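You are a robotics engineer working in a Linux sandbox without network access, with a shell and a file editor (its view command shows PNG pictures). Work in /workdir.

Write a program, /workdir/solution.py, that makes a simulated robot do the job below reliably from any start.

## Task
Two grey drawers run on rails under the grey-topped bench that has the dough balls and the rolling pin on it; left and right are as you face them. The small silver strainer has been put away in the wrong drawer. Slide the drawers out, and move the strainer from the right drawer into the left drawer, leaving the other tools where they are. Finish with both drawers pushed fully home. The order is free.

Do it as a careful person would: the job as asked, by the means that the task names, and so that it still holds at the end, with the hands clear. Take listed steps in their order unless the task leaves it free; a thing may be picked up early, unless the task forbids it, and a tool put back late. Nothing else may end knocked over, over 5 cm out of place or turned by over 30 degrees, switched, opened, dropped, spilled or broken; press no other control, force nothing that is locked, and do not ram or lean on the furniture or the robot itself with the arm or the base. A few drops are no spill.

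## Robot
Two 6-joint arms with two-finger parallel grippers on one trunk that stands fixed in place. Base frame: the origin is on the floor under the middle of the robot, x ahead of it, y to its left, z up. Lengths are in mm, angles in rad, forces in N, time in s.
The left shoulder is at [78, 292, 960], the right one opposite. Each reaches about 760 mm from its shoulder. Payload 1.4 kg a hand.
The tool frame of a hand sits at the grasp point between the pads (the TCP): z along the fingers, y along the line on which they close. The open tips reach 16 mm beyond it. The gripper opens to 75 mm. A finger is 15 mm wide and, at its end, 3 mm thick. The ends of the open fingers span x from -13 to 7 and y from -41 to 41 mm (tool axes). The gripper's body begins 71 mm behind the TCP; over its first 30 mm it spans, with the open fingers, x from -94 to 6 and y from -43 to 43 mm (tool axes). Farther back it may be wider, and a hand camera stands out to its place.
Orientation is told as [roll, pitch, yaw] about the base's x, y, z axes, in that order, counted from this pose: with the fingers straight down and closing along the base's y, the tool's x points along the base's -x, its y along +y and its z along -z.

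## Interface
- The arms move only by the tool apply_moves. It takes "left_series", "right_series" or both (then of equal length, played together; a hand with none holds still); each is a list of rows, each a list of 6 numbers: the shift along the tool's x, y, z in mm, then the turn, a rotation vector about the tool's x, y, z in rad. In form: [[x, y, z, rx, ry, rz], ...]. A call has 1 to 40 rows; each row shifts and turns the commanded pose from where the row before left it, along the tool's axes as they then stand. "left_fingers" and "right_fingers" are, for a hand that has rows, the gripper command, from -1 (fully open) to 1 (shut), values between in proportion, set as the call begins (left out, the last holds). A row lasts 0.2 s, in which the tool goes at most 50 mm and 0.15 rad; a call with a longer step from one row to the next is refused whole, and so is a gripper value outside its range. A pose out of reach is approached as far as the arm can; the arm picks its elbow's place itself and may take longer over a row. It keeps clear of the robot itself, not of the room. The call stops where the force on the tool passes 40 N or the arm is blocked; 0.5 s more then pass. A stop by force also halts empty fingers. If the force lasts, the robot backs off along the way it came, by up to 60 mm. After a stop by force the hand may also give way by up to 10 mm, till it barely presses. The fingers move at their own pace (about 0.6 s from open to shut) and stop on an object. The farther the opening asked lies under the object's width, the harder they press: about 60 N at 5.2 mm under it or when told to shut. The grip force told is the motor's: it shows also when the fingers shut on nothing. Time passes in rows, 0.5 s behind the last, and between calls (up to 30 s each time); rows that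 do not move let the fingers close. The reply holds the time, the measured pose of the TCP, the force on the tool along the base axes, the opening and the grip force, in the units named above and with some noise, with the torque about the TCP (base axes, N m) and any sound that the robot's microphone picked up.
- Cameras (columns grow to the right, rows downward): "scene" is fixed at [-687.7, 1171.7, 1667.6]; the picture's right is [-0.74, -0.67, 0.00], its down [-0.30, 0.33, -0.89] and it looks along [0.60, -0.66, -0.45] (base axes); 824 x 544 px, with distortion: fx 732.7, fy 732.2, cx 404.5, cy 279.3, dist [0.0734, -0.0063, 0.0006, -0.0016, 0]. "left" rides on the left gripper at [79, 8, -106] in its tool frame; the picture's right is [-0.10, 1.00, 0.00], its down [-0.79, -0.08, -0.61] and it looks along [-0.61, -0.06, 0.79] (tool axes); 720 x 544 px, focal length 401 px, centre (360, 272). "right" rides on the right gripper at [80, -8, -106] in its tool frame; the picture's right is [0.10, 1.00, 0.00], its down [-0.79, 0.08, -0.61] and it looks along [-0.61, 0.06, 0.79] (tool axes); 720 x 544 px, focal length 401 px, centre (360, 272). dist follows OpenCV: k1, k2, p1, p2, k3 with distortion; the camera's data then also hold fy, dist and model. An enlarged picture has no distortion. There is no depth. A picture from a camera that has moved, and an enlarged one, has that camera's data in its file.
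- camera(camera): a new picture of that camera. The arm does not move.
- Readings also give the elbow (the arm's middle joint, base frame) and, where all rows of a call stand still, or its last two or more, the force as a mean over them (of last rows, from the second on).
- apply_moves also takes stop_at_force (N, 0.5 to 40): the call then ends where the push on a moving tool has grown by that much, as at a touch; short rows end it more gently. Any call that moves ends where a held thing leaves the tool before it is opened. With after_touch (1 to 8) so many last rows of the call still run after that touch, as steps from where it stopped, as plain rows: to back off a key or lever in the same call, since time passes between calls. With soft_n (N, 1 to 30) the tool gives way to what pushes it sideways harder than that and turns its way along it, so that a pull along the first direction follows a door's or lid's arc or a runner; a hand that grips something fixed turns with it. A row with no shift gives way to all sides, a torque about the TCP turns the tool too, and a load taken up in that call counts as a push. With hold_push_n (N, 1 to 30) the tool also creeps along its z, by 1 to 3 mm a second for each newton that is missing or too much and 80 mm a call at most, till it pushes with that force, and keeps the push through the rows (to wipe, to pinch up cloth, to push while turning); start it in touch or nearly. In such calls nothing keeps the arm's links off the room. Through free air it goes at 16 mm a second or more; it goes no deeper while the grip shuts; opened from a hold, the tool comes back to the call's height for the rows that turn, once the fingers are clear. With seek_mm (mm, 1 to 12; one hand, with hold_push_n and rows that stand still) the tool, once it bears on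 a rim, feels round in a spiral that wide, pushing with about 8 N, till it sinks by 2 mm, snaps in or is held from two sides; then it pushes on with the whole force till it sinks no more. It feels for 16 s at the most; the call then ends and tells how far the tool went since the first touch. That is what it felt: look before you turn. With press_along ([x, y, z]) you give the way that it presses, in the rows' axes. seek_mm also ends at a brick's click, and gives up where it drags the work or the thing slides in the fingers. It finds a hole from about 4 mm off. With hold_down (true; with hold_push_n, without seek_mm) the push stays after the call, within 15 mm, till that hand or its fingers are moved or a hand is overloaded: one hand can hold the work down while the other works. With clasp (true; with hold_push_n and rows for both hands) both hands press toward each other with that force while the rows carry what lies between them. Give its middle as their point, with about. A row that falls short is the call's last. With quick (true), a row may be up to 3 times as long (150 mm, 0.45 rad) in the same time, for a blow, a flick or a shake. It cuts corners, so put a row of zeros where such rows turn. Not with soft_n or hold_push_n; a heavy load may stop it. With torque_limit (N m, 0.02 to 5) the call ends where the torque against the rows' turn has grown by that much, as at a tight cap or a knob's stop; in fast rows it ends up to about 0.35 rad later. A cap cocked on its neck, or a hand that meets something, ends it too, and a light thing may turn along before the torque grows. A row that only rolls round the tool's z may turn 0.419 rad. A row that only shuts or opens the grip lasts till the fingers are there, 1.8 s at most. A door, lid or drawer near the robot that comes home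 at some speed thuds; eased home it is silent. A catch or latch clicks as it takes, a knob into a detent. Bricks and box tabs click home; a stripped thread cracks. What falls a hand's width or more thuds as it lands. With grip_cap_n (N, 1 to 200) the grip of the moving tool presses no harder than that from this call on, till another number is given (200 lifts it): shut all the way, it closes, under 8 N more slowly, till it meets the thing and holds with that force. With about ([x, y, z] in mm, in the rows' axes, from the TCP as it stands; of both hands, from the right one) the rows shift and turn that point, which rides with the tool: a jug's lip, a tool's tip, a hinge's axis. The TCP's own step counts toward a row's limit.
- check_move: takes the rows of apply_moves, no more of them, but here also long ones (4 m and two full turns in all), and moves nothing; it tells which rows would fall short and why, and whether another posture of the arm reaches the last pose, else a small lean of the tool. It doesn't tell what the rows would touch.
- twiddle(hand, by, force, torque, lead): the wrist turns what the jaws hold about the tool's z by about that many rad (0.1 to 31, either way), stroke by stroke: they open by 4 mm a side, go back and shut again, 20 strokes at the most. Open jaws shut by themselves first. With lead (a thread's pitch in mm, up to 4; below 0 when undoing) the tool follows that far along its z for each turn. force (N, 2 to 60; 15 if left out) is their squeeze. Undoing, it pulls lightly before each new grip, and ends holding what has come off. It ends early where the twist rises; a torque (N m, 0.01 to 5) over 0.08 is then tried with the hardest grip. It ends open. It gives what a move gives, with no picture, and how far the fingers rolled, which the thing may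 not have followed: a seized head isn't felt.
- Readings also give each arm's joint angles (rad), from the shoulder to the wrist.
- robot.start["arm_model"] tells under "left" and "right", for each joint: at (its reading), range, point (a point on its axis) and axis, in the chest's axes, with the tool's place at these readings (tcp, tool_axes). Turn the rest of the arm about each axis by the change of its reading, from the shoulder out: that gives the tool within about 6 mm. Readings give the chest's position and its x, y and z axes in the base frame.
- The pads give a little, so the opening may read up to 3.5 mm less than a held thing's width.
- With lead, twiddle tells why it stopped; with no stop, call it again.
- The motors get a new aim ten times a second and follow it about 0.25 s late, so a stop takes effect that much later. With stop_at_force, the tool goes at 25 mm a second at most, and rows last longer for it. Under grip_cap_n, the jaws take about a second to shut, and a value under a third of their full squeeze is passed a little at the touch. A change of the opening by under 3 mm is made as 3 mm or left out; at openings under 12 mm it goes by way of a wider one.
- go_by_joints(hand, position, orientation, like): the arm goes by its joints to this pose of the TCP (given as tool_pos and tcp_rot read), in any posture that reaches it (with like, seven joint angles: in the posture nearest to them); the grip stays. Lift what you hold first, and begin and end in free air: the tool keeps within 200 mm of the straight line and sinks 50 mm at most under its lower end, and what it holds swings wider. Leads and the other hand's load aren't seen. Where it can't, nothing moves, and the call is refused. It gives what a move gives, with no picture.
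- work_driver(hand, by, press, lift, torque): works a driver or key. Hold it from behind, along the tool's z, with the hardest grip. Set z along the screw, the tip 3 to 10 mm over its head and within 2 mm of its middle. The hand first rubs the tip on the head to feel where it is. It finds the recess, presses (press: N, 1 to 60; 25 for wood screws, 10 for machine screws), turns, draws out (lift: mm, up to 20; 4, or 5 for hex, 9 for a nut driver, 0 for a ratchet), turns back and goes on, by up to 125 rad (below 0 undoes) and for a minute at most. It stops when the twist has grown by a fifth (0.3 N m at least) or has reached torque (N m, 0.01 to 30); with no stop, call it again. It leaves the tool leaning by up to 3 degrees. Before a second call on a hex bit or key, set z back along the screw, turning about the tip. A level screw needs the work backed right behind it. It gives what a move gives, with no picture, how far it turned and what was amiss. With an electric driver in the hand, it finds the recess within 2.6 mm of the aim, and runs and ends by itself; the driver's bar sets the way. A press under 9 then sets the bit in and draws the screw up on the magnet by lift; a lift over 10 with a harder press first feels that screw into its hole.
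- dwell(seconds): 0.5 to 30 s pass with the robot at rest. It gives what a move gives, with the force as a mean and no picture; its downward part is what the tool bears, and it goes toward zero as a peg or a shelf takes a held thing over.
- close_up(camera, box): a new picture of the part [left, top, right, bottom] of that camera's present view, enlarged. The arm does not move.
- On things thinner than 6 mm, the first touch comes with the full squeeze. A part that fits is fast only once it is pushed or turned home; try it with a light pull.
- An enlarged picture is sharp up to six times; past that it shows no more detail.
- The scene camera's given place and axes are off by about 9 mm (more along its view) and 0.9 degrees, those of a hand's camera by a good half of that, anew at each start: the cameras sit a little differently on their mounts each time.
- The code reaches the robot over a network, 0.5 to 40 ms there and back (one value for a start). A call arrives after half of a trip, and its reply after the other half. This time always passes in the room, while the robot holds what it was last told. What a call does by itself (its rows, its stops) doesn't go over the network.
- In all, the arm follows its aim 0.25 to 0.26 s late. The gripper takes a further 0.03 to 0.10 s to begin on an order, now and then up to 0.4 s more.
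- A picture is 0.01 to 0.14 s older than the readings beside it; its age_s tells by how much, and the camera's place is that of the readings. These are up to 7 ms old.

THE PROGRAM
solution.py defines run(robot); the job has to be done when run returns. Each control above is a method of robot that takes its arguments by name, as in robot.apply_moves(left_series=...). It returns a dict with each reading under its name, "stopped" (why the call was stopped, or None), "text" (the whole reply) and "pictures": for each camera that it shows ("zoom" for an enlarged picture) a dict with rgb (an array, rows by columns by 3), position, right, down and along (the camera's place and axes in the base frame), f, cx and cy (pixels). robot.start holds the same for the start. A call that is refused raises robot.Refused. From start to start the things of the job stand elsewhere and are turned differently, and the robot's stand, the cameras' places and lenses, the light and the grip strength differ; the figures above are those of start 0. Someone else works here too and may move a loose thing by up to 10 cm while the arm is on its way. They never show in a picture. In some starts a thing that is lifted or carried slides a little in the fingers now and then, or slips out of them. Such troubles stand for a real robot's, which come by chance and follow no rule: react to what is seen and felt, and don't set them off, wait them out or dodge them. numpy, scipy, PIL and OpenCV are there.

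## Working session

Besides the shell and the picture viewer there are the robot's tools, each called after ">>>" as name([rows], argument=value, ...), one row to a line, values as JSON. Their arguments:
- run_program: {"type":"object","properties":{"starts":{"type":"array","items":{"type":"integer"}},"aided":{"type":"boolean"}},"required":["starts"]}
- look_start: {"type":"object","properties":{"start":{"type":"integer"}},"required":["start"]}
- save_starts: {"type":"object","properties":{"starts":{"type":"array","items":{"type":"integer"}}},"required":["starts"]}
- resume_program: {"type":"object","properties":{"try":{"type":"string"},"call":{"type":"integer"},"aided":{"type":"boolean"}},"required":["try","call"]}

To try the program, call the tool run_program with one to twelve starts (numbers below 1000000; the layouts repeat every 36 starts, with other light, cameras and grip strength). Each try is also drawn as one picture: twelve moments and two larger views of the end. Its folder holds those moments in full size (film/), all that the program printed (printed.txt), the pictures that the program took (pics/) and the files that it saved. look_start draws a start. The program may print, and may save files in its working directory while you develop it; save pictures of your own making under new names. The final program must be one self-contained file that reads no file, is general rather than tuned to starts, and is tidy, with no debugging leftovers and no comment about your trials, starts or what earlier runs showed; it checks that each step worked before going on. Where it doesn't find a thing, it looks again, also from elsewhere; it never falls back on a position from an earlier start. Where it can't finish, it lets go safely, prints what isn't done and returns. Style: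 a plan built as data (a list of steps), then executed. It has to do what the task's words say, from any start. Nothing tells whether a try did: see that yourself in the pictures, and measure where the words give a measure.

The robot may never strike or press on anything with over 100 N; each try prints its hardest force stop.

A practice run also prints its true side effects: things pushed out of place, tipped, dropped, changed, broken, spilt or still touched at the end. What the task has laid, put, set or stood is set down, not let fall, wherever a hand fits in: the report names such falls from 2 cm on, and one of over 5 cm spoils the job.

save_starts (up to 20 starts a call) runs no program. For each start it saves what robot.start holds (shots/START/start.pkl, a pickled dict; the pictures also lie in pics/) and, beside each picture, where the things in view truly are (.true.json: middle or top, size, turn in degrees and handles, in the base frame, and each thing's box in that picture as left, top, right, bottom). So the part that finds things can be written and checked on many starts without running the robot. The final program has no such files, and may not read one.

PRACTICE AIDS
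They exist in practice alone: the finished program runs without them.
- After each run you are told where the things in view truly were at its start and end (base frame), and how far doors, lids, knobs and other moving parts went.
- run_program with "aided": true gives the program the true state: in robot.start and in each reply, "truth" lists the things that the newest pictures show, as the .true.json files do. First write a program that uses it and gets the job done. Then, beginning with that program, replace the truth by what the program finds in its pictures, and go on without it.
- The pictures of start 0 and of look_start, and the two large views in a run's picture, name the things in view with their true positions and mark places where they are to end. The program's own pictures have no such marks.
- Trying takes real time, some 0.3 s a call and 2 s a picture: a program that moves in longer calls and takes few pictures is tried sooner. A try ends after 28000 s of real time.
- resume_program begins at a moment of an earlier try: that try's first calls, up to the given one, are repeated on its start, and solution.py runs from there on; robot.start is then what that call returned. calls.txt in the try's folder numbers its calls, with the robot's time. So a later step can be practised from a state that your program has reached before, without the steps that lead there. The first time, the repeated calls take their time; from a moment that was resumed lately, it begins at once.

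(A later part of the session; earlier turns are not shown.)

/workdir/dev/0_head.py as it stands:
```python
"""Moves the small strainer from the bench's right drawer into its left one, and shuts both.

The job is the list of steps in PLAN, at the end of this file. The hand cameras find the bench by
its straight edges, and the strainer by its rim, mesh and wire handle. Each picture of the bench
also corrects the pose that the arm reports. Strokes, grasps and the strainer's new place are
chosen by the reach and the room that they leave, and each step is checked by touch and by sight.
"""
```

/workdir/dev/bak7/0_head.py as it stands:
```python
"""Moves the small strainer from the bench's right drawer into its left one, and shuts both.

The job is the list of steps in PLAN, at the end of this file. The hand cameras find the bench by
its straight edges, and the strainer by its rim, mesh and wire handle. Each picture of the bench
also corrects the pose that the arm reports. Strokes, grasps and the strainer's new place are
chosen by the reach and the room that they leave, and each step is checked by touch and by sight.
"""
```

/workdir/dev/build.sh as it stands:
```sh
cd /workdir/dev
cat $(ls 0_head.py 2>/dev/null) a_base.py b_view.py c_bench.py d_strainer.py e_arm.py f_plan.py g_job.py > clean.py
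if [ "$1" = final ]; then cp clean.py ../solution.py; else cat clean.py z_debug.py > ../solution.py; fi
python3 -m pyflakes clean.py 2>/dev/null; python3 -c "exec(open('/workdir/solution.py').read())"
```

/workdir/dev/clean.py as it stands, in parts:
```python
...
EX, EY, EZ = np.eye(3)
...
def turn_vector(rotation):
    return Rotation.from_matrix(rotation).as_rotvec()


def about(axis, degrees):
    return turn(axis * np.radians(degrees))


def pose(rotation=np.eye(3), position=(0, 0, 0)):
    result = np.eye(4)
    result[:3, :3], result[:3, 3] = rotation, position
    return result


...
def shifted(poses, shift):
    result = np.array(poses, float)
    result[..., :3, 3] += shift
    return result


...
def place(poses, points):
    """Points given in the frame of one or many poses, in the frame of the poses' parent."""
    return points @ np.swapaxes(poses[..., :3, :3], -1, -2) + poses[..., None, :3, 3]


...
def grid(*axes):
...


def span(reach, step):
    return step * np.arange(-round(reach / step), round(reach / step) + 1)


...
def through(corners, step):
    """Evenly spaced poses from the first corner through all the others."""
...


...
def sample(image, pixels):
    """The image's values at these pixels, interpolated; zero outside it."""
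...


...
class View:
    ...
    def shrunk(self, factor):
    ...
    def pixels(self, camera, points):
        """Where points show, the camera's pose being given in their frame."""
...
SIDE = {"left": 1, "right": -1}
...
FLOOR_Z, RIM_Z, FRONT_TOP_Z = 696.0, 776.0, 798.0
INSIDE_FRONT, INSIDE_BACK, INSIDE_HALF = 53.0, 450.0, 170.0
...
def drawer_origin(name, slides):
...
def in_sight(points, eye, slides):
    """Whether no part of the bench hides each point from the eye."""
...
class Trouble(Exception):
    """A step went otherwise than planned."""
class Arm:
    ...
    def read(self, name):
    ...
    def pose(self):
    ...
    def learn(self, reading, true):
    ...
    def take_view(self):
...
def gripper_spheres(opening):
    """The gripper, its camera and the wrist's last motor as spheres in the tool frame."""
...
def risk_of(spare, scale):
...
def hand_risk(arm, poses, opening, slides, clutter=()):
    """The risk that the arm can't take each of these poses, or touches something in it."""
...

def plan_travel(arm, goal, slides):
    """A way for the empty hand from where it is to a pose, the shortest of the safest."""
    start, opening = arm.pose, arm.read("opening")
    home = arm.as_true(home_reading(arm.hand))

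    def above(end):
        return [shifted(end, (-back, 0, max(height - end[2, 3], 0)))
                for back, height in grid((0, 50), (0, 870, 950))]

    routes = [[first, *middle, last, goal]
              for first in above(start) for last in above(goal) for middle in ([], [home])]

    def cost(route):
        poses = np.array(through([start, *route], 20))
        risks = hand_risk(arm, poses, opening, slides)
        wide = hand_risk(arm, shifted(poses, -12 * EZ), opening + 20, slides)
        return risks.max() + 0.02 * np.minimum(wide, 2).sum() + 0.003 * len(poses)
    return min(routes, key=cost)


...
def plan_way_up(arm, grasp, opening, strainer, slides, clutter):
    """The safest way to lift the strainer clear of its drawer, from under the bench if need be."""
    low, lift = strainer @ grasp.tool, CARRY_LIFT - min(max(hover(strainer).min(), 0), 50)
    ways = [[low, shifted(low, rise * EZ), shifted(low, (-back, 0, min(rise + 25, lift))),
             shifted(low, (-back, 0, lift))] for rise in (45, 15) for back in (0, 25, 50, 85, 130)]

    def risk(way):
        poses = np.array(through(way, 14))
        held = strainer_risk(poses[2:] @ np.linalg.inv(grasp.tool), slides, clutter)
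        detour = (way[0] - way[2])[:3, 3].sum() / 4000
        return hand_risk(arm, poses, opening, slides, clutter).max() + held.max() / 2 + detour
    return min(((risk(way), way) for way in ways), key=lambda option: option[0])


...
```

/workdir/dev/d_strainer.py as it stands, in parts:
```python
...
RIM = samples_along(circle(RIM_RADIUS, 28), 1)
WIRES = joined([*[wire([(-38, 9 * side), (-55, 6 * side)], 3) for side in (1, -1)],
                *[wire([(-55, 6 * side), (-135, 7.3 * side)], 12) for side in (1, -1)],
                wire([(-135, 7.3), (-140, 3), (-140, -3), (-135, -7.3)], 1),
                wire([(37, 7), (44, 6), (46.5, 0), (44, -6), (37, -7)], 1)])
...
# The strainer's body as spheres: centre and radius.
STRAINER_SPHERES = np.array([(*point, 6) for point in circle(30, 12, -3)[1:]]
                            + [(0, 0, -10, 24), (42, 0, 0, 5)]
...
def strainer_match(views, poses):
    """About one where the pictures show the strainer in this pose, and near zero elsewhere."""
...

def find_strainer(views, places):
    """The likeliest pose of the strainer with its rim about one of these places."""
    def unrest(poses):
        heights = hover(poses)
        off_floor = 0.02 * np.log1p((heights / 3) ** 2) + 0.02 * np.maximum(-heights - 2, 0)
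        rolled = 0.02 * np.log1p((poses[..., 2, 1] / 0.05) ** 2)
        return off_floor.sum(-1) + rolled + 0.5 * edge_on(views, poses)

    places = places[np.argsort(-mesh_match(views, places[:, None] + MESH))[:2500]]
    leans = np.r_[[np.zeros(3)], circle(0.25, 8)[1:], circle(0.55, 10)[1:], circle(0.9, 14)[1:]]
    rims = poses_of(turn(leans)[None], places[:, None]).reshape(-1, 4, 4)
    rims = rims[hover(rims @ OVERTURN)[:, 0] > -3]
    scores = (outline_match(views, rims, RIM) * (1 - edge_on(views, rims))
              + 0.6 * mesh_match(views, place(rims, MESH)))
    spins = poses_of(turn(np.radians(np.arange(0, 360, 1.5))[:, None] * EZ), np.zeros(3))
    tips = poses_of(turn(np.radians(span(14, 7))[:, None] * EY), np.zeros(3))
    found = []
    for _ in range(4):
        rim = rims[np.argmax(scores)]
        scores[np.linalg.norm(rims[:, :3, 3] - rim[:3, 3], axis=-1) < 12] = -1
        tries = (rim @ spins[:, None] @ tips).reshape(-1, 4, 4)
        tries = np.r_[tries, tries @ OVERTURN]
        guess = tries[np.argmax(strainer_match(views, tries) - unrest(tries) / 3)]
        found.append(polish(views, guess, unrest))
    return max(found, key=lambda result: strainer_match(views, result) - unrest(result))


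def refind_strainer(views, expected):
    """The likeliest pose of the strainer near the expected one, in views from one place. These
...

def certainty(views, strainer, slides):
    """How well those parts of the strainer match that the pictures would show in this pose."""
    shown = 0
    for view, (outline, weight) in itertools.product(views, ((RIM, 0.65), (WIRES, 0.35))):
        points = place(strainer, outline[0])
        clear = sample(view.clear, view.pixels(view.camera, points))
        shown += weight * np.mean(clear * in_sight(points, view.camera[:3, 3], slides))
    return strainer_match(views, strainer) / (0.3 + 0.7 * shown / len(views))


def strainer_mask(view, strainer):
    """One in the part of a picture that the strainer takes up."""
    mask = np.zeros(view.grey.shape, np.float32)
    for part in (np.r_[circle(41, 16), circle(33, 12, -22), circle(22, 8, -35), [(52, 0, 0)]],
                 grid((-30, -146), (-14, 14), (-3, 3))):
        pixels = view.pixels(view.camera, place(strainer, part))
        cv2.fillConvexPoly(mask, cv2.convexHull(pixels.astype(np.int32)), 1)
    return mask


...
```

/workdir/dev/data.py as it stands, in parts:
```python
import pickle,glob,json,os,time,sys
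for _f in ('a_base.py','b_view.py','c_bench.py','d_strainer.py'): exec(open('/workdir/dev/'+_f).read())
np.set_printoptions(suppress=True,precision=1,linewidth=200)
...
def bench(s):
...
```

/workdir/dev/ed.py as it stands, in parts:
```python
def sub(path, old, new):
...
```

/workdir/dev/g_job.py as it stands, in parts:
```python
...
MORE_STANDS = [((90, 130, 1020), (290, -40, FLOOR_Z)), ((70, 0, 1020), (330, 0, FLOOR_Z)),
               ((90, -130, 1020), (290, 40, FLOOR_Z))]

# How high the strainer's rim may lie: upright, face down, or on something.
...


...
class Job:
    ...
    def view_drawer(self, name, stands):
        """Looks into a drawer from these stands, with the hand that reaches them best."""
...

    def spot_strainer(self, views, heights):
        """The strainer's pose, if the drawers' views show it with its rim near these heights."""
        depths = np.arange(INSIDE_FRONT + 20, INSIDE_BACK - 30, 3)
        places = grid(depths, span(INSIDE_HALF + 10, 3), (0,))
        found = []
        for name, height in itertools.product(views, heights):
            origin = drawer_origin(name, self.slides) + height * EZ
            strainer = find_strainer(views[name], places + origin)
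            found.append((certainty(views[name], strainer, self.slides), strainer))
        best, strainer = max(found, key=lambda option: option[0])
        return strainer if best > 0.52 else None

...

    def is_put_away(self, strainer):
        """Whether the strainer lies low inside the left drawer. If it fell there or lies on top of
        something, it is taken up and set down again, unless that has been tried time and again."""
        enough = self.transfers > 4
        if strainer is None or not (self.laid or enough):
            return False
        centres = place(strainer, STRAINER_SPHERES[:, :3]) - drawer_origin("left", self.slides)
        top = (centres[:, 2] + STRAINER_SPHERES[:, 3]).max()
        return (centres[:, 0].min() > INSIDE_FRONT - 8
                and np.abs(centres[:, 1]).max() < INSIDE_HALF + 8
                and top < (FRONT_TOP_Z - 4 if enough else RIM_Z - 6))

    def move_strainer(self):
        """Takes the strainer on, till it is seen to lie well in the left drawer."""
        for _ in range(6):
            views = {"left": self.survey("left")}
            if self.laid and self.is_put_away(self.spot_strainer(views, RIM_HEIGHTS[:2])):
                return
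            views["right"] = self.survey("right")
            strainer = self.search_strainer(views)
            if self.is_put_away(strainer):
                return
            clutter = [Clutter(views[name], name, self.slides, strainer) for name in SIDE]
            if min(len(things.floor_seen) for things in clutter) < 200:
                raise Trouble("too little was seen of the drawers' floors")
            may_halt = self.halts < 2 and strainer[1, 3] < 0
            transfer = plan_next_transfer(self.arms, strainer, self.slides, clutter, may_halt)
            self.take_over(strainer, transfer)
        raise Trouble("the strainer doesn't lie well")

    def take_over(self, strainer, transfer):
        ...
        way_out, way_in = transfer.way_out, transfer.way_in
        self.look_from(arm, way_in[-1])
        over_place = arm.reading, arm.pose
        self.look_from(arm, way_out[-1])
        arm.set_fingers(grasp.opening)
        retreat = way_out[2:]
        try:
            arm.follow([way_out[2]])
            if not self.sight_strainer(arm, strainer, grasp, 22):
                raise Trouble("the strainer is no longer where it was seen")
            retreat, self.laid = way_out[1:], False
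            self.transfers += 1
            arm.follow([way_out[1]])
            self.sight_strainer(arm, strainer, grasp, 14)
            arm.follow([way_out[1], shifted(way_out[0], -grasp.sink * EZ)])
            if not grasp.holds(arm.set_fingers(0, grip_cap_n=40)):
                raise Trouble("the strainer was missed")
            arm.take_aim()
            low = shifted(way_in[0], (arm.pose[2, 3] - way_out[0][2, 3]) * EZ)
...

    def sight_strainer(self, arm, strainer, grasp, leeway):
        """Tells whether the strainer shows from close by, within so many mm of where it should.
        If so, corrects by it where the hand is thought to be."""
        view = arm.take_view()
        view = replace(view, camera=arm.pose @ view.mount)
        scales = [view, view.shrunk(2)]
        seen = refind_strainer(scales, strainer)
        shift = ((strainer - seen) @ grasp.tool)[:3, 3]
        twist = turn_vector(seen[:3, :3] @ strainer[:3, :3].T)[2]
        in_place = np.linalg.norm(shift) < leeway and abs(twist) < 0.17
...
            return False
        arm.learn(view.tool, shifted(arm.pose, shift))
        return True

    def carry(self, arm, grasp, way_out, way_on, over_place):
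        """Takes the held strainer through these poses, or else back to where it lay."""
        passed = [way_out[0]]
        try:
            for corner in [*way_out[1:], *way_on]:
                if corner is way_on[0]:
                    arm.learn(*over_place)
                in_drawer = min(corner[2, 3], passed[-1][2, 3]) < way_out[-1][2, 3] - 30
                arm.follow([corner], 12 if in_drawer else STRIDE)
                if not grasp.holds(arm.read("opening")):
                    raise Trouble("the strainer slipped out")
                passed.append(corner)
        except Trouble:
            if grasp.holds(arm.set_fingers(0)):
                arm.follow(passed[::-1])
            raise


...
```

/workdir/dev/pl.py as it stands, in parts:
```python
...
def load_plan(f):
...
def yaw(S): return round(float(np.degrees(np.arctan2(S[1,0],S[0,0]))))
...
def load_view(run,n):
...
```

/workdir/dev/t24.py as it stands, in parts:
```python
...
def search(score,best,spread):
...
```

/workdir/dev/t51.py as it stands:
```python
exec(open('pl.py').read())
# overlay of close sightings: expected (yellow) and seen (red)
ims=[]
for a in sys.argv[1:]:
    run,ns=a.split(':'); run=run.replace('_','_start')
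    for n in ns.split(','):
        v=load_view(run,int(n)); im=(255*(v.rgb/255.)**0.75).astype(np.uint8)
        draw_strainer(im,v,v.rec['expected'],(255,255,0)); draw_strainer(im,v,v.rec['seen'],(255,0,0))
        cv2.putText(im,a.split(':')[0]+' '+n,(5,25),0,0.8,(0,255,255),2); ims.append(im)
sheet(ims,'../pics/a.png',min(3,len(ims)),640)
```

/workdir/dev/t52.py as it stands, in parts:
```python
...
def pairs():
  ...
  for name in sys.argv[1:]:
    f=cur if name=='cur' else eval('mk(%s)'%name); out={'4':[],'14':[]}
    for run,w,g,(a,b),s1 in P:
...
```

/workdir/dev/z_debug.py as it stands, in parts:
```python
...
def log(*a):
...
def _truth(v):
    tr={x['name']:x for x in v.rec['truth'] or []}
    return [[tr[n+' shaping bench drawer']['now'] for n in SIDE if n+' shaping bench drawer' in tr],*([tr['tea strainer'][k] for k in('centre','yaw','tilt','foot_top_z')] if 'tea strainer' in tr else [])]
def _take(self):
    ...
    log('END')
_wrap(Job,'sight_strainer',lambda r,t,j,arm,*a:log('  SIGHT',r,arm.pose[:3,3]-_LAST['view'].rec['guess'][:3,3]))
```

```bash
cd /workdir/dev; python3 t51.py 022_1012:24,25,26 2>&1 | tail -1; python3 t51.py 022_1012:25,26; grep -n -A22 "TRANSFER" ../runs/022_start1012/log.txt | cut -c1-200; grep -A12 "PEEK 26" ../runs/022_start1012/log.txt | cut -c1-200
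```

```text
KeyError: 'expected'
142:TRANSFER 3.26 left width 14 [-75.8   0.9   6.7] z [ 2.6 -1.3 -9.6] out [ 0.  0. 70.] to [-50.7 236.  730. ] 0 in [ 0.  0. 70.] 9.8s
143-  r 200.3 0 [-164.3 -248.9  927.5] lag [-1.1 -0.5 -0.2] [-0.1  0.2 -0. ] F [-2.2 -1.4 -0.4] op 74.5 0.1
144-  r 204.2 16 [-253.3 -478.1 1030.2] lag [-1.4  1.5 -2.1] [ 0.2 -0.4 -0.1] F [-4.9  4.6 -4.6] op 74.5 0.1
145-  l 205.0 0 [-256.6  376.3 1035.4] lag [0.9 0.1 0.2] [ 0.1 -0.2  0.1] F [1.  0.1 0.6] op 74.9 0.1
146-  l 208.3 13 [-125.8  238.8  833.8] lag [0.1 1.9 3.2] [-0.2 -0.4 -0.1] F [4.  0.1 0.8] op 74.9 0.2
147-LOOK 23 left good [0, 0, 102] 0.90 0.89 corr [3.1 1.3 2.4] [-1.3 -0.8  1.3] off [-1.2  1.5 -5.9] slides [271.7 258.9] [271.0, 258.0] [429.0, -124.0, 720.0] 5.0 3 [694.0, 745.0]
148-  l 209.8 0 [-123.1  240.7  836. ] lag [-0.4  0.6 -0.2] [-0.   0.1  0.1] F [-0.4  0.5 -0.4] op 74.9 0.0
149-  l 213.8 16 [-120.4 -174.5  836.9] lag [1.2 0.7 6.1] [-0.5  0.  -0.3] F [-5.3  9.1 -0.3] op 74.9 0.2
150-LOOK 24 left good [0, 0, 75] 0.91 0.91 corr [-1.   3.6 -5.1] [0.6 3.9 0.5] off [-0.2 -2.1 -0.9] slides [271.7 258.9] [271.0, 258.0] [429.0, -124.0, 720.0] 5.0 3 [694.0, 745.0]
151-  l 216.2 4 [-121.4 -172.4  832.1] lag [ 1.2 -0.8  6.3] [-0.5 -0.1 -0.2] F [-3.   6.1 -1.2] op 37.1 0.0
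152-  l 217.1 2 [-120.3 -174.1  824.6] lag [ 2.4 -1.8  9.5] [-0.6  0.  -0.2] F [0.2 1.2 2.2] op 37.1 0.1
153-  l 218.2 3 [-121.  -174.5  811.2] lag [ 2.4 -2.1  8.9] [-0.9 -0.1 -0.4] F [ 0.9 -0.7  1.6] op 37.1 0.1
154-  l 219.2 2 [-122.4 -173.6  799.3] lag [ 1.3 -0.9  8.1] [-0.6  0.1 -0.1] F [ 0.2 -0.3  1.4] op 37.1 0.1
155-  l 220.1 2 [-122.  -175.3  789.6] lag [ 1.3 -1.3  8.9] [-0.7  0.2 -0.1] F [1.1 0.8 1.7] op 37.1 0.0
156-  follow miss [-0.4 -0.1  0.6]
157-PEEK 25 [0.6 1.8 2.5] [-0.5 -1.4 -1. ] 0.58 0.69 [271.0, 258.0] [429.0, -124.0, 720.0] 5.0 3 [694.0, 745.0]
158-  SIGHT True [-0.9 -2.9 -0.7]
159-  l 221.2 2 [-122.6 -177.7  780.2] lag [ 1.1 -1.7  8.4] [-0.7  0.2 -0.1] F [-1.7  3.2  2.6] op 37.1 0.0
160-  l 222.1 2 [-122.9 -177.4  772. ] lag [ 0.3 -2.7  8.3] [-0.7  0.2 -0. ] F [-0.5 -0.6  1.6] op 37.1 0.2
161-  l 223.0 2 [-121.8 -177.   763.7] lag [ 0.5 -4.   8.1] [-0.9  0.2 -0.1] F [-1.3  0.9  2.7] op 37.1 0.1
162-  follow miss [-0.2 -1.7 -0.3]
163-PEEK 26 [ 6.4 -3.4 13.9] [ 1.9  3.7 -2.4] 0.30 0.48 [271.0, 258.0] [429.0, -124.0, 720.0] 5.0 3 [694.0, 745.0]
164-  SIGHT False [0. 0. 0.]
PEEK 26 [ 6.4 -3.4 13.9] [ 1.9  3.7 -2.4] 0.30 0.48 [271.0, 258.0] [429.0, -124.0, 720.0] 5.0 3 [694.0, 745.0]
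  SIGHT False [0. 0. 0.]
  l 223.9 1 [-122.1 -175.2  761.9] lag [-0.  -3.9  5.9] [-0.7  0.2  0. ] F [ 0.7 -2.2  1.7] op 37.1 0.0
  l 224.8 2 [-121.9 -176.   755.8] lag [-0.1 -4.6  8.7] [-0.9  0.   0. ] F [ 0.3 -0.6  1.9] op 37.1 0.1
  l 225.8 2 [-121.7 -176.4  741.7] lag [-0.1 -5.5  6. ] [-0.9  0.   0. ] F [ 2.2 -4.8 -0.1] op 37.1 0.0
  l 226.8 2 [-121.3 -175.8  735.7] lag [ 0.2 -5.5  9.1] [-1.2 -0.2  0. ] F [-0.3 -0.2  1.4] op 37.1 0.1
  l 227.7 2 [-121.5 -174.3  722.8] lag [ 0.2 -4.4  7.7] [-0.9 -0.   0. ] F [-1.4  1.7  2.9] op 37.1 0.0
  l 228.6 2 [-121.2 -175.2  718.2] lag [ 0.6 -4.7 13. ] [-1.2 -0.1 -0.1] F [-2.2  1.9  4. ] op 37.1 0.2
  follow miss [0.4 0.1 5.2]
  l 230.6 4 [-121.9 -176.2  718.2] lag [-0.1 -5.7 13. ] [-1.1  0.  -0.4] F [0.2 0.  3.8] op 17.1 35.5
  l 231.3 0 [-122.  -176.5  718.4] lag [-0.1 -0.3  0.2] [-0.1  0.1 -0. ] F [-2.2  3.7  0.6] op 17.1 34.7
  l 232.2 2 [-123.5 -173.8  719.8] lag [-1.7  2.1 -9.8] [ 0.2  0.5 -0.1] F [ 3.5 -5.4 -3.6] op 17.1 35.6
  l 233.3 3 [-125.6 -171.6  733.9] lag [ -4.9   5.4 -13.1] [ 1.1  1.3 -0. ] F [-1.1  1.5 -2.4] op 17.1 34.9
```

View /workdir/pics/a.png

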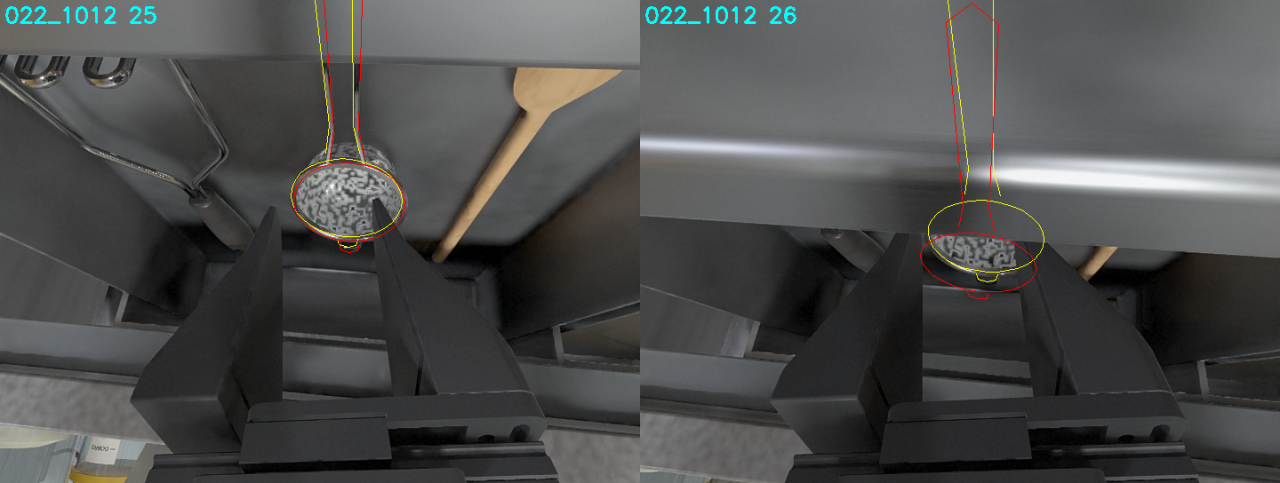

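```bash
cd /workdir/dev; PYTHONPATH=. python3 - <<'E'
from ed import sub
s=open('d_strainer.py').read()
a=s.index('def certainty'); b=s.index('def strainer_mask')
s=s[:a]+'''def share_shown(views, strainer, slides):
    """How much of the strainer the pictures would show in this pose."""
    shown = 0
    for view, (outline, weight) in itertools.product(views, ((RIM, 0.65), (WIRES, 0.35))):
        points = place(strainer, outline[0])
        clear = sample(view.clear, view.pixels(view.camera, points))
        shown += weight * np.mean(clear * in_sight(points, view.camera[:3, 3], slides))
    return shown / len(views)


def certainty(views, strainer, slides):
    """How well those parts of the strainer match that the pictures would show in this pose."""
    return strainer_match(views, strainer) / (0.3 + 0.7 * share_shown(views, strainer, slides))


'''+s[b:]
open('d_strainer.py','w').write(s)
sub('f_plan.py','''def plan_travel(arm, goal, slides):''','''def brush_risk(poses, opening, strainer):
    """The risk that the empty hand touches the strainer in each of these poses."""
    spheres, outline = gripper_spheres(opening), place(strainer, np.r_[RIM[0], WIRES[0]])
    distances = np.linalg.norm(place(poses, spheres[:, :3])[..., None, :] - outline, axis=-1)
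    return risk_of((distances.min(-1) - spheres[:, 3]).min(-1) - 4, 4)


def plan_travel(arm, goal, slides):''')
sub('f_plan.py','''        detour = (way[0] - way[2])[:3, 3].sum() / 4000
        return hand_risk(arm, poses, opening, slides, clutter).max() + held.max() / 2 + detour
''','''        brush = brush_risk(np.array(through(way[1:], 7)), opening, strainer)
        detour = (way[0] - way[2])[:3, 3].sum() / 4000
        return (hand_risk(arm, poses, opening, slides, clutter).max() + held.max() / 2
                + brush.max() + detour)
''')
sub('f_plan.py','for rise in (45, 15) for back in (0, 25, 50, 85, 130)]','\n            for rise in (45, 30, 15) for back in (0, 25, 50, 85, 130)]')
sub('f_plan.py','shifted(low, (-back, 0, lift))] \n','shifted(low, (-back, 0, lift))]\n')
E
cat 0_head.py a_base.py b_view.py c_bench.py d_strainer.py e_arm.py f_plan.py g_job.py > clean.py; grep -n -A18 "^def plan_way_up" f_plan.py
cat > t55.py <<'E'
exec(open('t52.py').read().split('def band')[0])
r=[]
for run,w,g,c,s1 in pairs():
    for k,n in enumerate(c):
        v=load_view(run,n); r.append((round(share_shown([v],v.rec['expected'],v.slides),2),run,n,k,w))
print(sorted(r)[:14])
E
cat > t56.py <<'E'
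exec(open('pl.py').read())
old={}; exec(open('bak7/clean.py').read(),old)
fs=sorted(glob.glob('/workdir/runs/01[89]_*/plan*.pkl')+glob.glob('/workdir/runs/02[02]_*/plan*.pkl'))[int(sys.argv[1])::2]
for f in fs:
    arms,S,_,sl,cl=load_plan(f); out=[]
    for fn in (old['plan_next_transfer'],plan_next_transfer):
        t0=time.process_time(); t=fn(arms,S,sl,cl,S[1,3]<0); g=t.grasp; L=t.landing
        br=[brush_risk(np.array(through(w[1:],7)),o,P).max() for w,o,P in((t.way_out,g.opening,S),(t.way_in,g.release,L))]
        out.append('%.2f %s w%2d out %d/%d in %d/%d brush %.2f %.2f to %d %d %d'%(t.cost,t.arm.hand[0],g.width,*[x for w in(t.way_out,t.way_in) for x in (round((w[1]-w[0])[2,3]),round((w[0]-w[2])[0,3]))],*br,L[0,3],L[1,3],yaw(L)))
    print(f.split('/')[3],'|',' || '.join(out),'%.0fs'%(time.process_time()-t0),flush=True)
E
export OMP_NUM_THREADS=1; python3 t55.py; (timeout 520 python3 t56.py 0 > o1.txt &  timeout 520 python3 t56.py 1 > o2.txt; wait); sort o1.txt o2.txt
```

```text
273:def plan_way_up(arm, grasp, opening, strainer, slides, clutter):
274-    """The safest way to lift the strainer clear of its drawer, from under the bench if need be."""
275-    low, lift = strainer @ grasp.tool, CARRY_LIFT - min(max(hover(strainer).min(), 0), 50)
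276-    ways = [[low, shifted(low, rise * EZ), shifted(low, (-back, 0, min(rise + 25, lift))),
277-             shifted(low, (-back, 0, lift))]
278-            for rise in (45, 30, 15) for back in (0, 25, 50, 85, 130)]
279-
280-    def risk(way):
281-        poses = np.array(through(way, 14))
282-        held = strainer_risk(poses[2:] @ np.linalg.inv(grasp.tool), slides, clutter)
283-        brush = brush_risk(np.array(through(way[1:], 7)), opening, strainer)
284-        detour = (way[0] - way[2])[:3, 3].sum() / 4000
285-        return (hand_risk(arm, poses, opening, slides, clutter).max() + held.max() / 2
286-                + brush.max() + detour)
287-    return min(((risk(way), way) for way in ways), key=lambda option: option[0])
288-
289-
290-def plan_carry(arm, grasp, start, end, slides):
291-    """The safer of the two ways to turn the hand while it crosses from one drawer to the other."""
[(np.float32(0.38), '018_start89', 25, 0, '14'), (np.float32(0.46), '022_start1012', 26, 1, '14'), (np.float32(0.47), '020_start112', 26, 1, '14'), (np.float32(0.51), '018_start98', 26, 0, '4'), (np.float32(0.56), '018_start99', 27, 0, '4'), (np.float32(0.56), '019_start99', 25, 0, '4'), (np.float32(0.59), '018_start89', 26, 1, '14'), (np.float32(0.59), '020_start114', 25, 0, '4'), (np.float32(0.6), '019_start78', 27, 1, '14'), (np.float32(0.62), '019_start88', 26, 1, '14'), (np.float32(0.64), '019_start78', 52, 0, '14'), (np.float32(0.64), '020_start113', 24, 1, '14'), (np.float32(0.65), '018_start78', 25, 0, '4'), (np.float32(0.65), '018_start88', 26, 1, '14')]
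018_start70 | 3.27 r w14 out 45/25 in 45/0 brush 0.00 0.00 to -60 -188 -40 || 3.27 r w14 out 45/25 in 45/0 brush 0.00 0.00 to -60 -188 -40 14s
018_start70 | 3.36 r w14 out 45/50 in 45/25 brush 0.00 0.00 to -27 -180 -40 || 3.36 r w14 out 45/50 in 45/25 brush 0.00 0.00 to -27 -180 -40 14s
018_start70 | 3.64 r w14 out 45/85 in 45/50 brush 0.00 0.00 to -21 -140 0 || 3.64 r w14 out 45/85 in 45/50 brush 0.00 0.00 to -21 -140 0 13s
018_start70 | 5.49 r w14 out 45/130 in 45/25 brush 0.00 0.00 to -29 -164 -30 || 5.50 r w14 out 45/130 in 45/25 brush 0.00 0.00 to -29 -164 -30 12s
018_start78 | 3.03 l w 4 out 45/0 in 45/50 brush 0.00 0.00 to -1 236 0 || 3.03 l w 4 out 45/0 in 45/50 brush 0.00 0.00 to -1 236 0 14s
018_start80 | 2.72 l w14 out 45/50 in 45/50 brush 0.00 0.00 to -5 236 10 || 2.72 l w14 out 45/50 in 45/50 brush 0.00 0.00 to -5 236 10 14s
018_start80 | 3.05 r w14 out 45/50 in 45/50 brush 0.00 0.00 to -18 -140 0 || 3.05 r w14 out 30/50 in 45/50 brush 0.01 0.00 to -18 -140 0 14s
018_start80 | 3.06 l w 4 out 45/50 in 45/50 brush 0.00 0.00 to -6 236 0 || 3.06 l w 4 out 45/50 in 45/50 brush 0.00 0.00 to -6 236 0 14s
018_start87 | 3.15 l w 4 out 45/50 in 45/85 brush 0.00 0.00 to -42 236 180 || 3.15 l w 4 out 45/50 in 45/85 brush 0.00 0.00 to -42 236 180 12s
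018_start88 | 3.01 l w14 out 45/0 in 15/25 brush 0.00 0.29 to -127 292 70 || 3.06 l w14 out 45/0 in 45/0 brush 0.00 0.00 to -119 292 60 13s
018_start89 | 2.98 r w14 out 45/0 in 15/25 brush 0.00 0.29 to -130 124 -161 || 3.15 r w 4 out 45/0 in 45/0 brush 0.00 0.00 to -202 116 -170 13s
018_start90 | 4.60 r w 4 out 45/25 in 15/0 brush 0.00 0.84 to -210 276 90 || 4.61 r w 4 out 45/25 in 45/0 brush 0.00 0.00 to -218 284 80 12s
018_start91 | 3.27 r w 4 out 45/0 in 45/0 brush 0.00 0.00 to -200 124 178 || 3.24 r w 4 out 45/0 in 30/0 brush 0.00 0.04 to -200 124 178 12s
018_start94 | 1.87 l w 4 out 45/25 in 45/0 brush 0.00 0.00 to -164 252 170 || 1.87 l w 4 out 45/25 in 45/0 brush 0.00 0.00 to -164 252 170 6s
018_start96 | 1.96 l w62 out 45/0 in 45/0 brush 0.00 0.00 to -177 244 -170 || 1.96 l w62 out 45/0 in 45/0 brush 0.00 0.00 to -177 244 -170 5s
018_start96 | 2.41 l w14 out 45/25 in 45/0 brush 0.00 0.00 to -216 292 80 || 2.41 l w14 out 45/25 in 45/0 brush 0.00 0.00 to -216 292 80 13s
018_start98 | 2.12 l w 4 out 15/50 in 45/0 brush 0.18 0.00 to -140 252 170 || 2.13 l w 4 out 30/50 in 45/0 brush 0.02 0.00 to -140 252 170 12s
018_start99 | 2.36 l w 4 out 15/50 in 45/0 brush 0.18 0.00 to -119 244 170 || 2.38 l w 4 out 30/50 in 45/0 brush 0.02 0.00 to -119 244 170 14s
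019_start100 | 3.56 l w14 out 15/25 in 45/0 brush 0.38 0.00 to -121 236 170 || 3.94 l w14 out 15/25 in 45/0 brush 0.38 0.00 to -121 236 170 13s
019_start101 | 4.76 r w 4 out 15/25 in 45/0 brush 0.14 0.00 to -201 124 180 || 4.91 r w 4 out 15/25 in 45/0 brush 0.14 0.00 to -201 124 180 12s
019_start102 | 2.06 l w 4 out 45/25 in 45/0 brush 0.00 0.00 to -180 252 170 || 2.06 l w 4 out 45/25 in 45/0 brush 0.00 0.00 to -180 252 170 14s
019_start104 | 3.18 l w14 out 45/25 in 15/0 brush 0.00 0.47 to -206 68 -90 || 3.24 l w14 out 45/25 in 45/0 brush 0.00 0.00 to -206 68 -90 14s
019_start104 | 4.56 r w14 out 45/85 in 45/25 brush 0.00 0.00 to -15 -148 -20 || 4.56 r w14 out 45/85 in 45/25 brush 0.00 0.00 to -15 -148 -20 12s
019_start105 | 4.36 r w14 out 45/85 in 45/0 brush 0.00 0.00 to -121 236 -20 || 4.36 r w14 out 45/85 in 45/0 brush 0.00 0.00 to -121 236 -20 17s
019_start107 | 2.81 l w 4 out 45/85 in 45/0 brush 0.00 0.00 to -139 276 150 || 2.82 l w 4 out 45/85 in 45/0 brush 0.00 0.00 to -139 276 150 13s
019_start74 | 2.72 l w14 out 45/25 in 15/0 brush 0.00 0.39 to -138 284 81 || 2.72 l w14 out 45/25 in 45/0 brush 0.00 0.00 to -138 284 81 12s
019_start74 | 3.31 l w14 out 45/85 in 45/50 brush 0.00 0.00 to -18 -196 -20 || 3.31 l w14 out 45/85 in 45/50 brush 0.00 0.00 to -18 -196 -20 12s
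019_start78 | 2.32 l w14 out 45/25 in 45/0 brush 0.00 0.00 to -51 228 -10 || 2.33 l w14 out 45/25 in 45/0 brush 0.00 0.00 to -51 228 -10 16s
019_start78 | 3.17 r w14 out 45/0 in 45/0 brush 0.00 0.00 to -191 -196 -80 || 3.17 r w14 out 45/0 in 45/0 brush 0.00 0.00 to -191 -196 -80 14s
019_start78 | 3.23 r w14 out 45/0 in 15/0 brush 0.00 0.36 to -211 68 -90 || 3.16 r w14 out 45/0 in 30/0 brush 0.00 0.02 to -211 68 -90 15s
019_start87 | 3.36 l w 4 out 45/50 in 45/85 brush 0.00 0.00 to -32 236 180 || 3.36 l w 4 out 45/50 in 45/85 brush 0.00 0.00 to -32 236 180 13s
019_start88 | 3.02 l w14 out 45/0 in 15/0 brush 0.00 0.51 to -150 92 -90 || 3.06 l w14 out 45/0 in 30/0 brush 0.00 0.02 to -150 92 -90 16s
019_start91 | 3.34 r w 4 out 45/0 in 15/0 brush 0.00 0.77 to -201 124 -172 || 3.36 r w 4 out 45/0 in 45/0 brush 0.00 0.00 to -201 124 -172 14s
019_start99 | 2.54 l w 4 out 15/50 in 45/0 brush 0.17 0.00 to -112 244 170 || 2.57 l w 4 out 30/50 in 45/0 brush 0.02 0.00 to -112 244 170 14s
020_start108 | 2.54 l w14 out 45/50 in 45/50 brush 0.00 0.00 to -3 228 0 || 2.54 l w14 out 45/50 in 45/50 brush 0.00 0.00 to -3 228 0 16s
020_start109 | 3.50 r w 4 out 45/0 in 45/0 brush 0.00 0.00 to -188 115 -172 || 3.50 r w 4 out 45/0 in 45/0 brush 0.00 0.00 to -188 115 -172 14s
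020_start110 | 4.01 l w14 out 45/85 in 45/0 brush 0.00 0.00 to -157 68 -80 || 4.01 l w14 out 45/85 in 45/0 brush 0.00 0.00 to -157 68 -80 15s
020_start111 | 4.30 l w 4 out 45/85 in 45/85 brush 0.00 0.00 to -42 228 180 || 4.30 l w 4 out 45/85 in 45/85 brush 0.00 0.00 to -42 228 180 14s
020_start112 | 2.90 l w14 out 45/0 in 45/0 brush 0.00 0.00 to -61 236 0 || 2.90 l w14 out 45/0 in 45/0 brush 0.00 0.00 to -61 236 0 14s
020_start113 | 2.25 l w14 out 45/25 in 15/25 brush 0.00 0.88 to -75 228 0 || 2.28 l w14 out 45/25 in 45/0 brush 0.00 0.00 to -75 228 0 14s
020_start114 | 2.79 l w 4 out 45/0 in 45/50 brush 0.00 0.00 to -6 236 0 || 2.80 l w 4 out 45/0 in 45/50 brush 0.00 0.00 to -6 236 0 14s
020_start115 | 2.96 l w14 out 45/50 in 45/0 brush 0.00 0.00 to -120 236 170 || 2.96 l w14 out 45/50 in 45/0 brush 0.00 0.00 to -120 236 170 12s
020_start116 | 2.55 l w14 out 45/50 in 45/25 brush 0.00 0.00 to -19 228 0 || 2.55 l w14 out 45/50 in 45/25 brush 0.00 0.00 to -19 228 0 14s
020_start117 | 4.41 r w 4 out 15/50 in 45/0 brush 0.24 0.00 to -197 124 180 || 4.65 r w 4 out 15/50 in 45/0 brush 0.24 0.00 to -197 124 180 12s
020_start119 | 5.71 r w 4 out 45/25 in 15/0 brush 0.00 0.58 to -183 124 180 || 5.61 r w 4 out 30/25 in 45/0 brush 0.01 0.00 to -183 124 180 12s
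022_start1011 | 5.60 l w 4 out 45/85 in 45/85 brush 0.00 0.00 to -45 228 180 || 5.60 l w 4 out 45/85 in 45/85 brush 0.00 0.00 to -45 228 180 12s
```

```bash
cd /workdir/dev; PYTHONPATH=. python3 - <<'E'
from ed import sub
s=open('g_job.py').read()
a=s.index('    def sight_strainer'); b=s.index('    def carry')
s=s[:a]+'''    def sight_strainer(self, arm, strainer, grasp, leeway):
        """Checks from close by, unless it is hidden there, that the strainer lies within so many
        mm of where it should, and corrects by it where the hand is thought to be."""
        view = arm.take_view()
        view = replace(view, camera=arm.pose @ view.mount)
        if share_shown([view], strainer, self.slides) < 0.5:
            return
        scales = [view, view.shrunk(2)]
        seen = refind_strainer(scales, strainer)
        shift = ((strainer - seen) @ grasp.tool)[:3, 3]
        twist = turn_vector(seen[:3, :3] @ strainer[:3, :3].T)[2]
        in_place = np.linalg.norm(shift) < leeway and abs(twist) < 0.17
        if not in_place or certainty(scales, seen, self.slides) < 0.4:
            raise Trouble("the strainer is no longer where it was seen")
        arm.learn(view.tool, shifted(arm.pose, shift))

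'''+s[b:]
open('g_job.py','w').write(s)
sub('g_job.py','''            if not self.sight_strainer(arm, strainer, grasp, 22):
                raise Trouble("the strainer is no longer where it was seen")
''','''            self.sight_strainer(arm, strainer, grasp, 22)
''')
sub('z_debug.py',"log('  SIGHT',r,","log('  SIGHT',True,")
sub('t52.py',"out={'4':[],'14':[]}","out={'4':[],'14':[],'62':[]}")
E
cat 0_head.py a_base.py b_view.py c_bench.py d_strainer.py e_arm.py f_plan.py g_job.py > clean.py; python3 -m pyflakes clean.py
cat > t57.py <<'E'
exec(open('pl.py').read())
import re
old={}; exec(open('bak7/clean.py').read(),old)
jobs=[]
for d in sorted(glob.glob('/workdir/runs/01[489]_*')+glob.glob('/workdir/runs/02[02]_*')):
    seen=set()
    for l in open(d+'/log.txt'):
        if l.startswith('STRAINER'):
            ns=tuple(eval(re.search(r'\[[^\]]*\]',l)[0]))
            if ns not in seen: seen.add(ns); jobs.append((d.split('/')[-1],ns))
for run,ns in jobs[int(sys.argv[1])::2]:
    try: vs=[load_view(run,n) for n in ns]
    except Exception as e: continue
    sl=vs[-1].slides; name='left' if np.mean([v.camera[1,3]+v.camera[1,2]*350 for v in vs])>0 else 'right'
    places=grid(np.arange(INSIDE_FRONT+20,INSIDE_BACK-30,3),span(INSIDE_HALF+10,3),(0,))+drawer_origin(name,sl); out=[]
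    for f,c,hs in ((old['find_strainer'],old['certainty'],(34,4)),(find_strainer,certainty,(34,2))):
        r=[f(vs,places+(FLOOR_Z+h)*EZ) for h in hs]; out.append(max(((c(vs,S,sl),S) for S in r),key=lambda o:o[0]))
    (c0,S0),(c1,S1)=out
    print(run,ns[0],name,'%.2f %.2f'%(c0,c1),'%.1f'%np.linalg.norm((S0-S1)[:3,3]),'%.1f'%np.degrees(np.linalg.norm(turn_vector(S0[:3,:3].T@S1[:3,:3]))),flush=True)
E
export OMP_NUM_THREADS=1; (timeout 560 python3 t57.py 0 > o1.txt &  timeout 560 python3 t57.py 1 > o2.txt; wait); cat o1.txt o2.txt | wc -l; cat o1.txt o2.txt | awk '{print $5}' | sort | uniq -c | tr '\n' ' '; echo; cat o1.txt o2.txt | awk '($4>0.42||$5>0.42) && ($6>3||$7>4||$5<0.58)'
```

```text
0
python3.13: No module named pyflakes
Traceback (most recent call last):
  File "/workdir/dev/t57.py", line 7, in <module>
    for l in open(d+'/log.txt'):
             ~~~~^^^^^^^^^^^^^^
FileNotFoundError: [Errno 2] No such file or directory: '/workdir/runs/014_start74/log.txt'
Traceback (most recent call last):
  File "/workdir/dev/t57.py", line 7, in <module>
    for l in open(d+'/log.txt'):
             ~~~~^^^^^^^^^^^^^^
FileNotFoundError: [Errno 2] No such file or directory: '/workdir/runs/014_start74/log.txt'
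```

```bash
cd /workdir/dev; sed -i 's/01\[489\]_/01[89]_/' t57.py; export OMP_NUM_THREADS=1; (timeout 560 python3 t57.py 0 > o1.txt &  timeout 560 python3 t57.py 1 > o2.txt; wait); cat o1.txt o2.txt | wc -l; cat o1.txt o2.txt | awk '{print $5}' | sort | uniq -c | awk '{printf "%s:%s ",$2,$1}'; echo; cat o1.txt o2.txt | awk '($4>0.42||$5>0.42) && ($6>3||$7>4||$5<0.58)'
```

```text
122
0.28:1 0.29:7 0.30:2 0.31:3 0.32:6 0.33:11 0.34:1 0.35:6 0.36:6 0.37:1 0.38:1 0.55:2 0.56:1 0.57:1 0.58:1 0.59:3 0.60:1 0.61:1 0.62:3 0.63:1 0.64:5 0.65:7 0.66:6 0.67:5 0.68:8 0.69:6 0.70:14 0.71:4 0.72:6 0.73:1 0.74:1 
019_start99 19 right 0.70 0.70 3.2 1.7
020_start109 15 right 0.68 0.68 3.9 1.3
020_start111 19 right 0.70 0.69 3.2 0.4
018_start78 30 left 0.74 0.68 3.4 1.6
018_start91 33 left 0.56 0.55 0.2 0.1
018_start94 22 right 0.66 0.64 4.1 1.2
018_start96 31 left 0.57 0.57 0.1 0.1
018_start96 46 left 0.56 0.55 0.1 0.1
018_start98 19 right 0.68 0.67 4.4 0.6
019_start107 31 left 0.55 0.56 0.2 0.2
```

```bash
cd /workdir/dev; PYTHONPATH=. python3 - <<'E'
from ed import sub
s=open('g_job.py').read()
a=s.index('    def spot_strainer'); b=s.index('    def is_put_away')
s=s[:a]+'''    def spot_strainer(self, views, heights, least):
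        """The strainer's pose, if the drawers' views show it with its rim near these heights, and
        with at least this certainty."""
        depths = np.arange(INSIDE_FRONT + 20, INSIDE_BACK - 30, 3)
        places = grid(depths, span(INSIDE_HALF + 10, 3), (0,))
        found = []
        for name, height in itertools.product(views, heights):
            origin = drawer_origin(name, self.slides) + height * EZ
            strainer = find_strainer(views[name], places + origin)
            found.append((certainty(views[name], strainer, self.slides), strainer))
        best, strainer = max(found, key=lambda option: option[0])
        return strainer if best > least else None

    def search_strainer(self, views):
        """The strainer's pose in either drawer, however it lies. Adds views where it needs them."""
        for stands, heights, least in SEARCHES:
            for name in SIDE:
                views[name] += self.view_drawer(name, stands)
            strainer = self.spot_strainer(views, heights, least)
            if strainer is not None:
                return strainer
        raise Trouble("the strainer was not seen")

'''+s[b:]
open('g_job.py','w').write(s)
sub('g_job.py','''# How high the strainer's rim may lie: upright, face down, or on something.
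RIM_HEIGHTS = FLOOR_Z + np.array([34, 2, 19, 48, 62, 76, 90])
''','''# How high the strainer's rim lies when it is upright or face down on the floor, or on something.
ON_FLOOR = FLOOR_Z + np.array([34, 2])
ANY_HEIGHT = np.r_[ON_FLOOR, FLOOR_Z + np.array([19, 48, 62, 76, 90])]

# Ever wider searches for it: further stands, the rim's heights, and the certainty asked.
SEARCHES = [([], ON_FLOOR, 0.52), ([], ANY_HEIGHT, 0.52), (MORE_STANDS, ANY_HEIGHT, 0.44)]
''')
sub('g_job.py','self.spot_strainer(views, RIM_HEIGHTS[:2])','self.spot_strainer(views, ON_FLOOR, 0.52)')
E
cat 0_head.py a_base.py b_view.py c_bench.py d_strainer.py e_arm.py f_plan.py g_job.py > clean.py; grep -n RIM_HEIGHTS clean.py; awk 'length>100' clean.py
cat > t58.py <<'E'
src=open('t57.py').read().split('for run,ns in jobs')[0]; exec(src)
E=[]
for run,ns in jobs:
    vs=[load_view(run,n) for n in ns]; sl=vs[-1].slides
    name='left' if np.mean([v.camera[1,3]+v.camera[1,2]*350 for v in vs])>0 else 'right'
    ts=[v.truth['tea strainer'] for v in vs if 'tea strainer' in v.truth]
    if not ts: continue
    B=bench(int(run.split('start')[1])); c=(np.linalg.inv(B)@np.r_[ts[-1]['centre'],1])[:3]
    if (c[1]>0)!=(name=='left') or abs(c[2]-720)>1: continue
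    y=ts[-1]['yaw']-np.degrees(np.arctan2(B[1,0],B[0,0]))
    places=grid(np.arange(INSIDE_FRONT+20,INSIDE_BACK-30,3),span(INSIDE_HALF+10,3),(0,))+drawer_origin(name,sl)+(FLOOR_Z+34)*EZ
    S=(old['find_strainer'] if sys.argv[1]=='old' else find_strainer)(vs,places)
    E.append(np.r_[about(EZ,-y)@(S[:3,3]-c),(np.degrees(np.arctan2(S[1,0],S[0,0]))-y+90)%180-90])
E=np.array(E); print(sys.argv[1],len(E),'median',np.median(E,0),'sd',E.std(0),'max',np.abs(E-np.median(E,0)).max(0))
E
export OMP_NUM_THREADS=1; python3 t58.py old & python3 t58.py new; wait
```

```text
old 80 median [45.7  0.  10.4  0. ] sd [1.8 1.4 0.6 1.1] max [4.3 3.1 1.8 4.2]
new 80 median [45.8 -0.1 10.4 -0. ] sd [1.8 1.4 0.6 1.1] max [4.3 3.2 1.6 4.2]
```

```bash
cd /workdir/dev; sh build.sh
```

```text
(no output)
```

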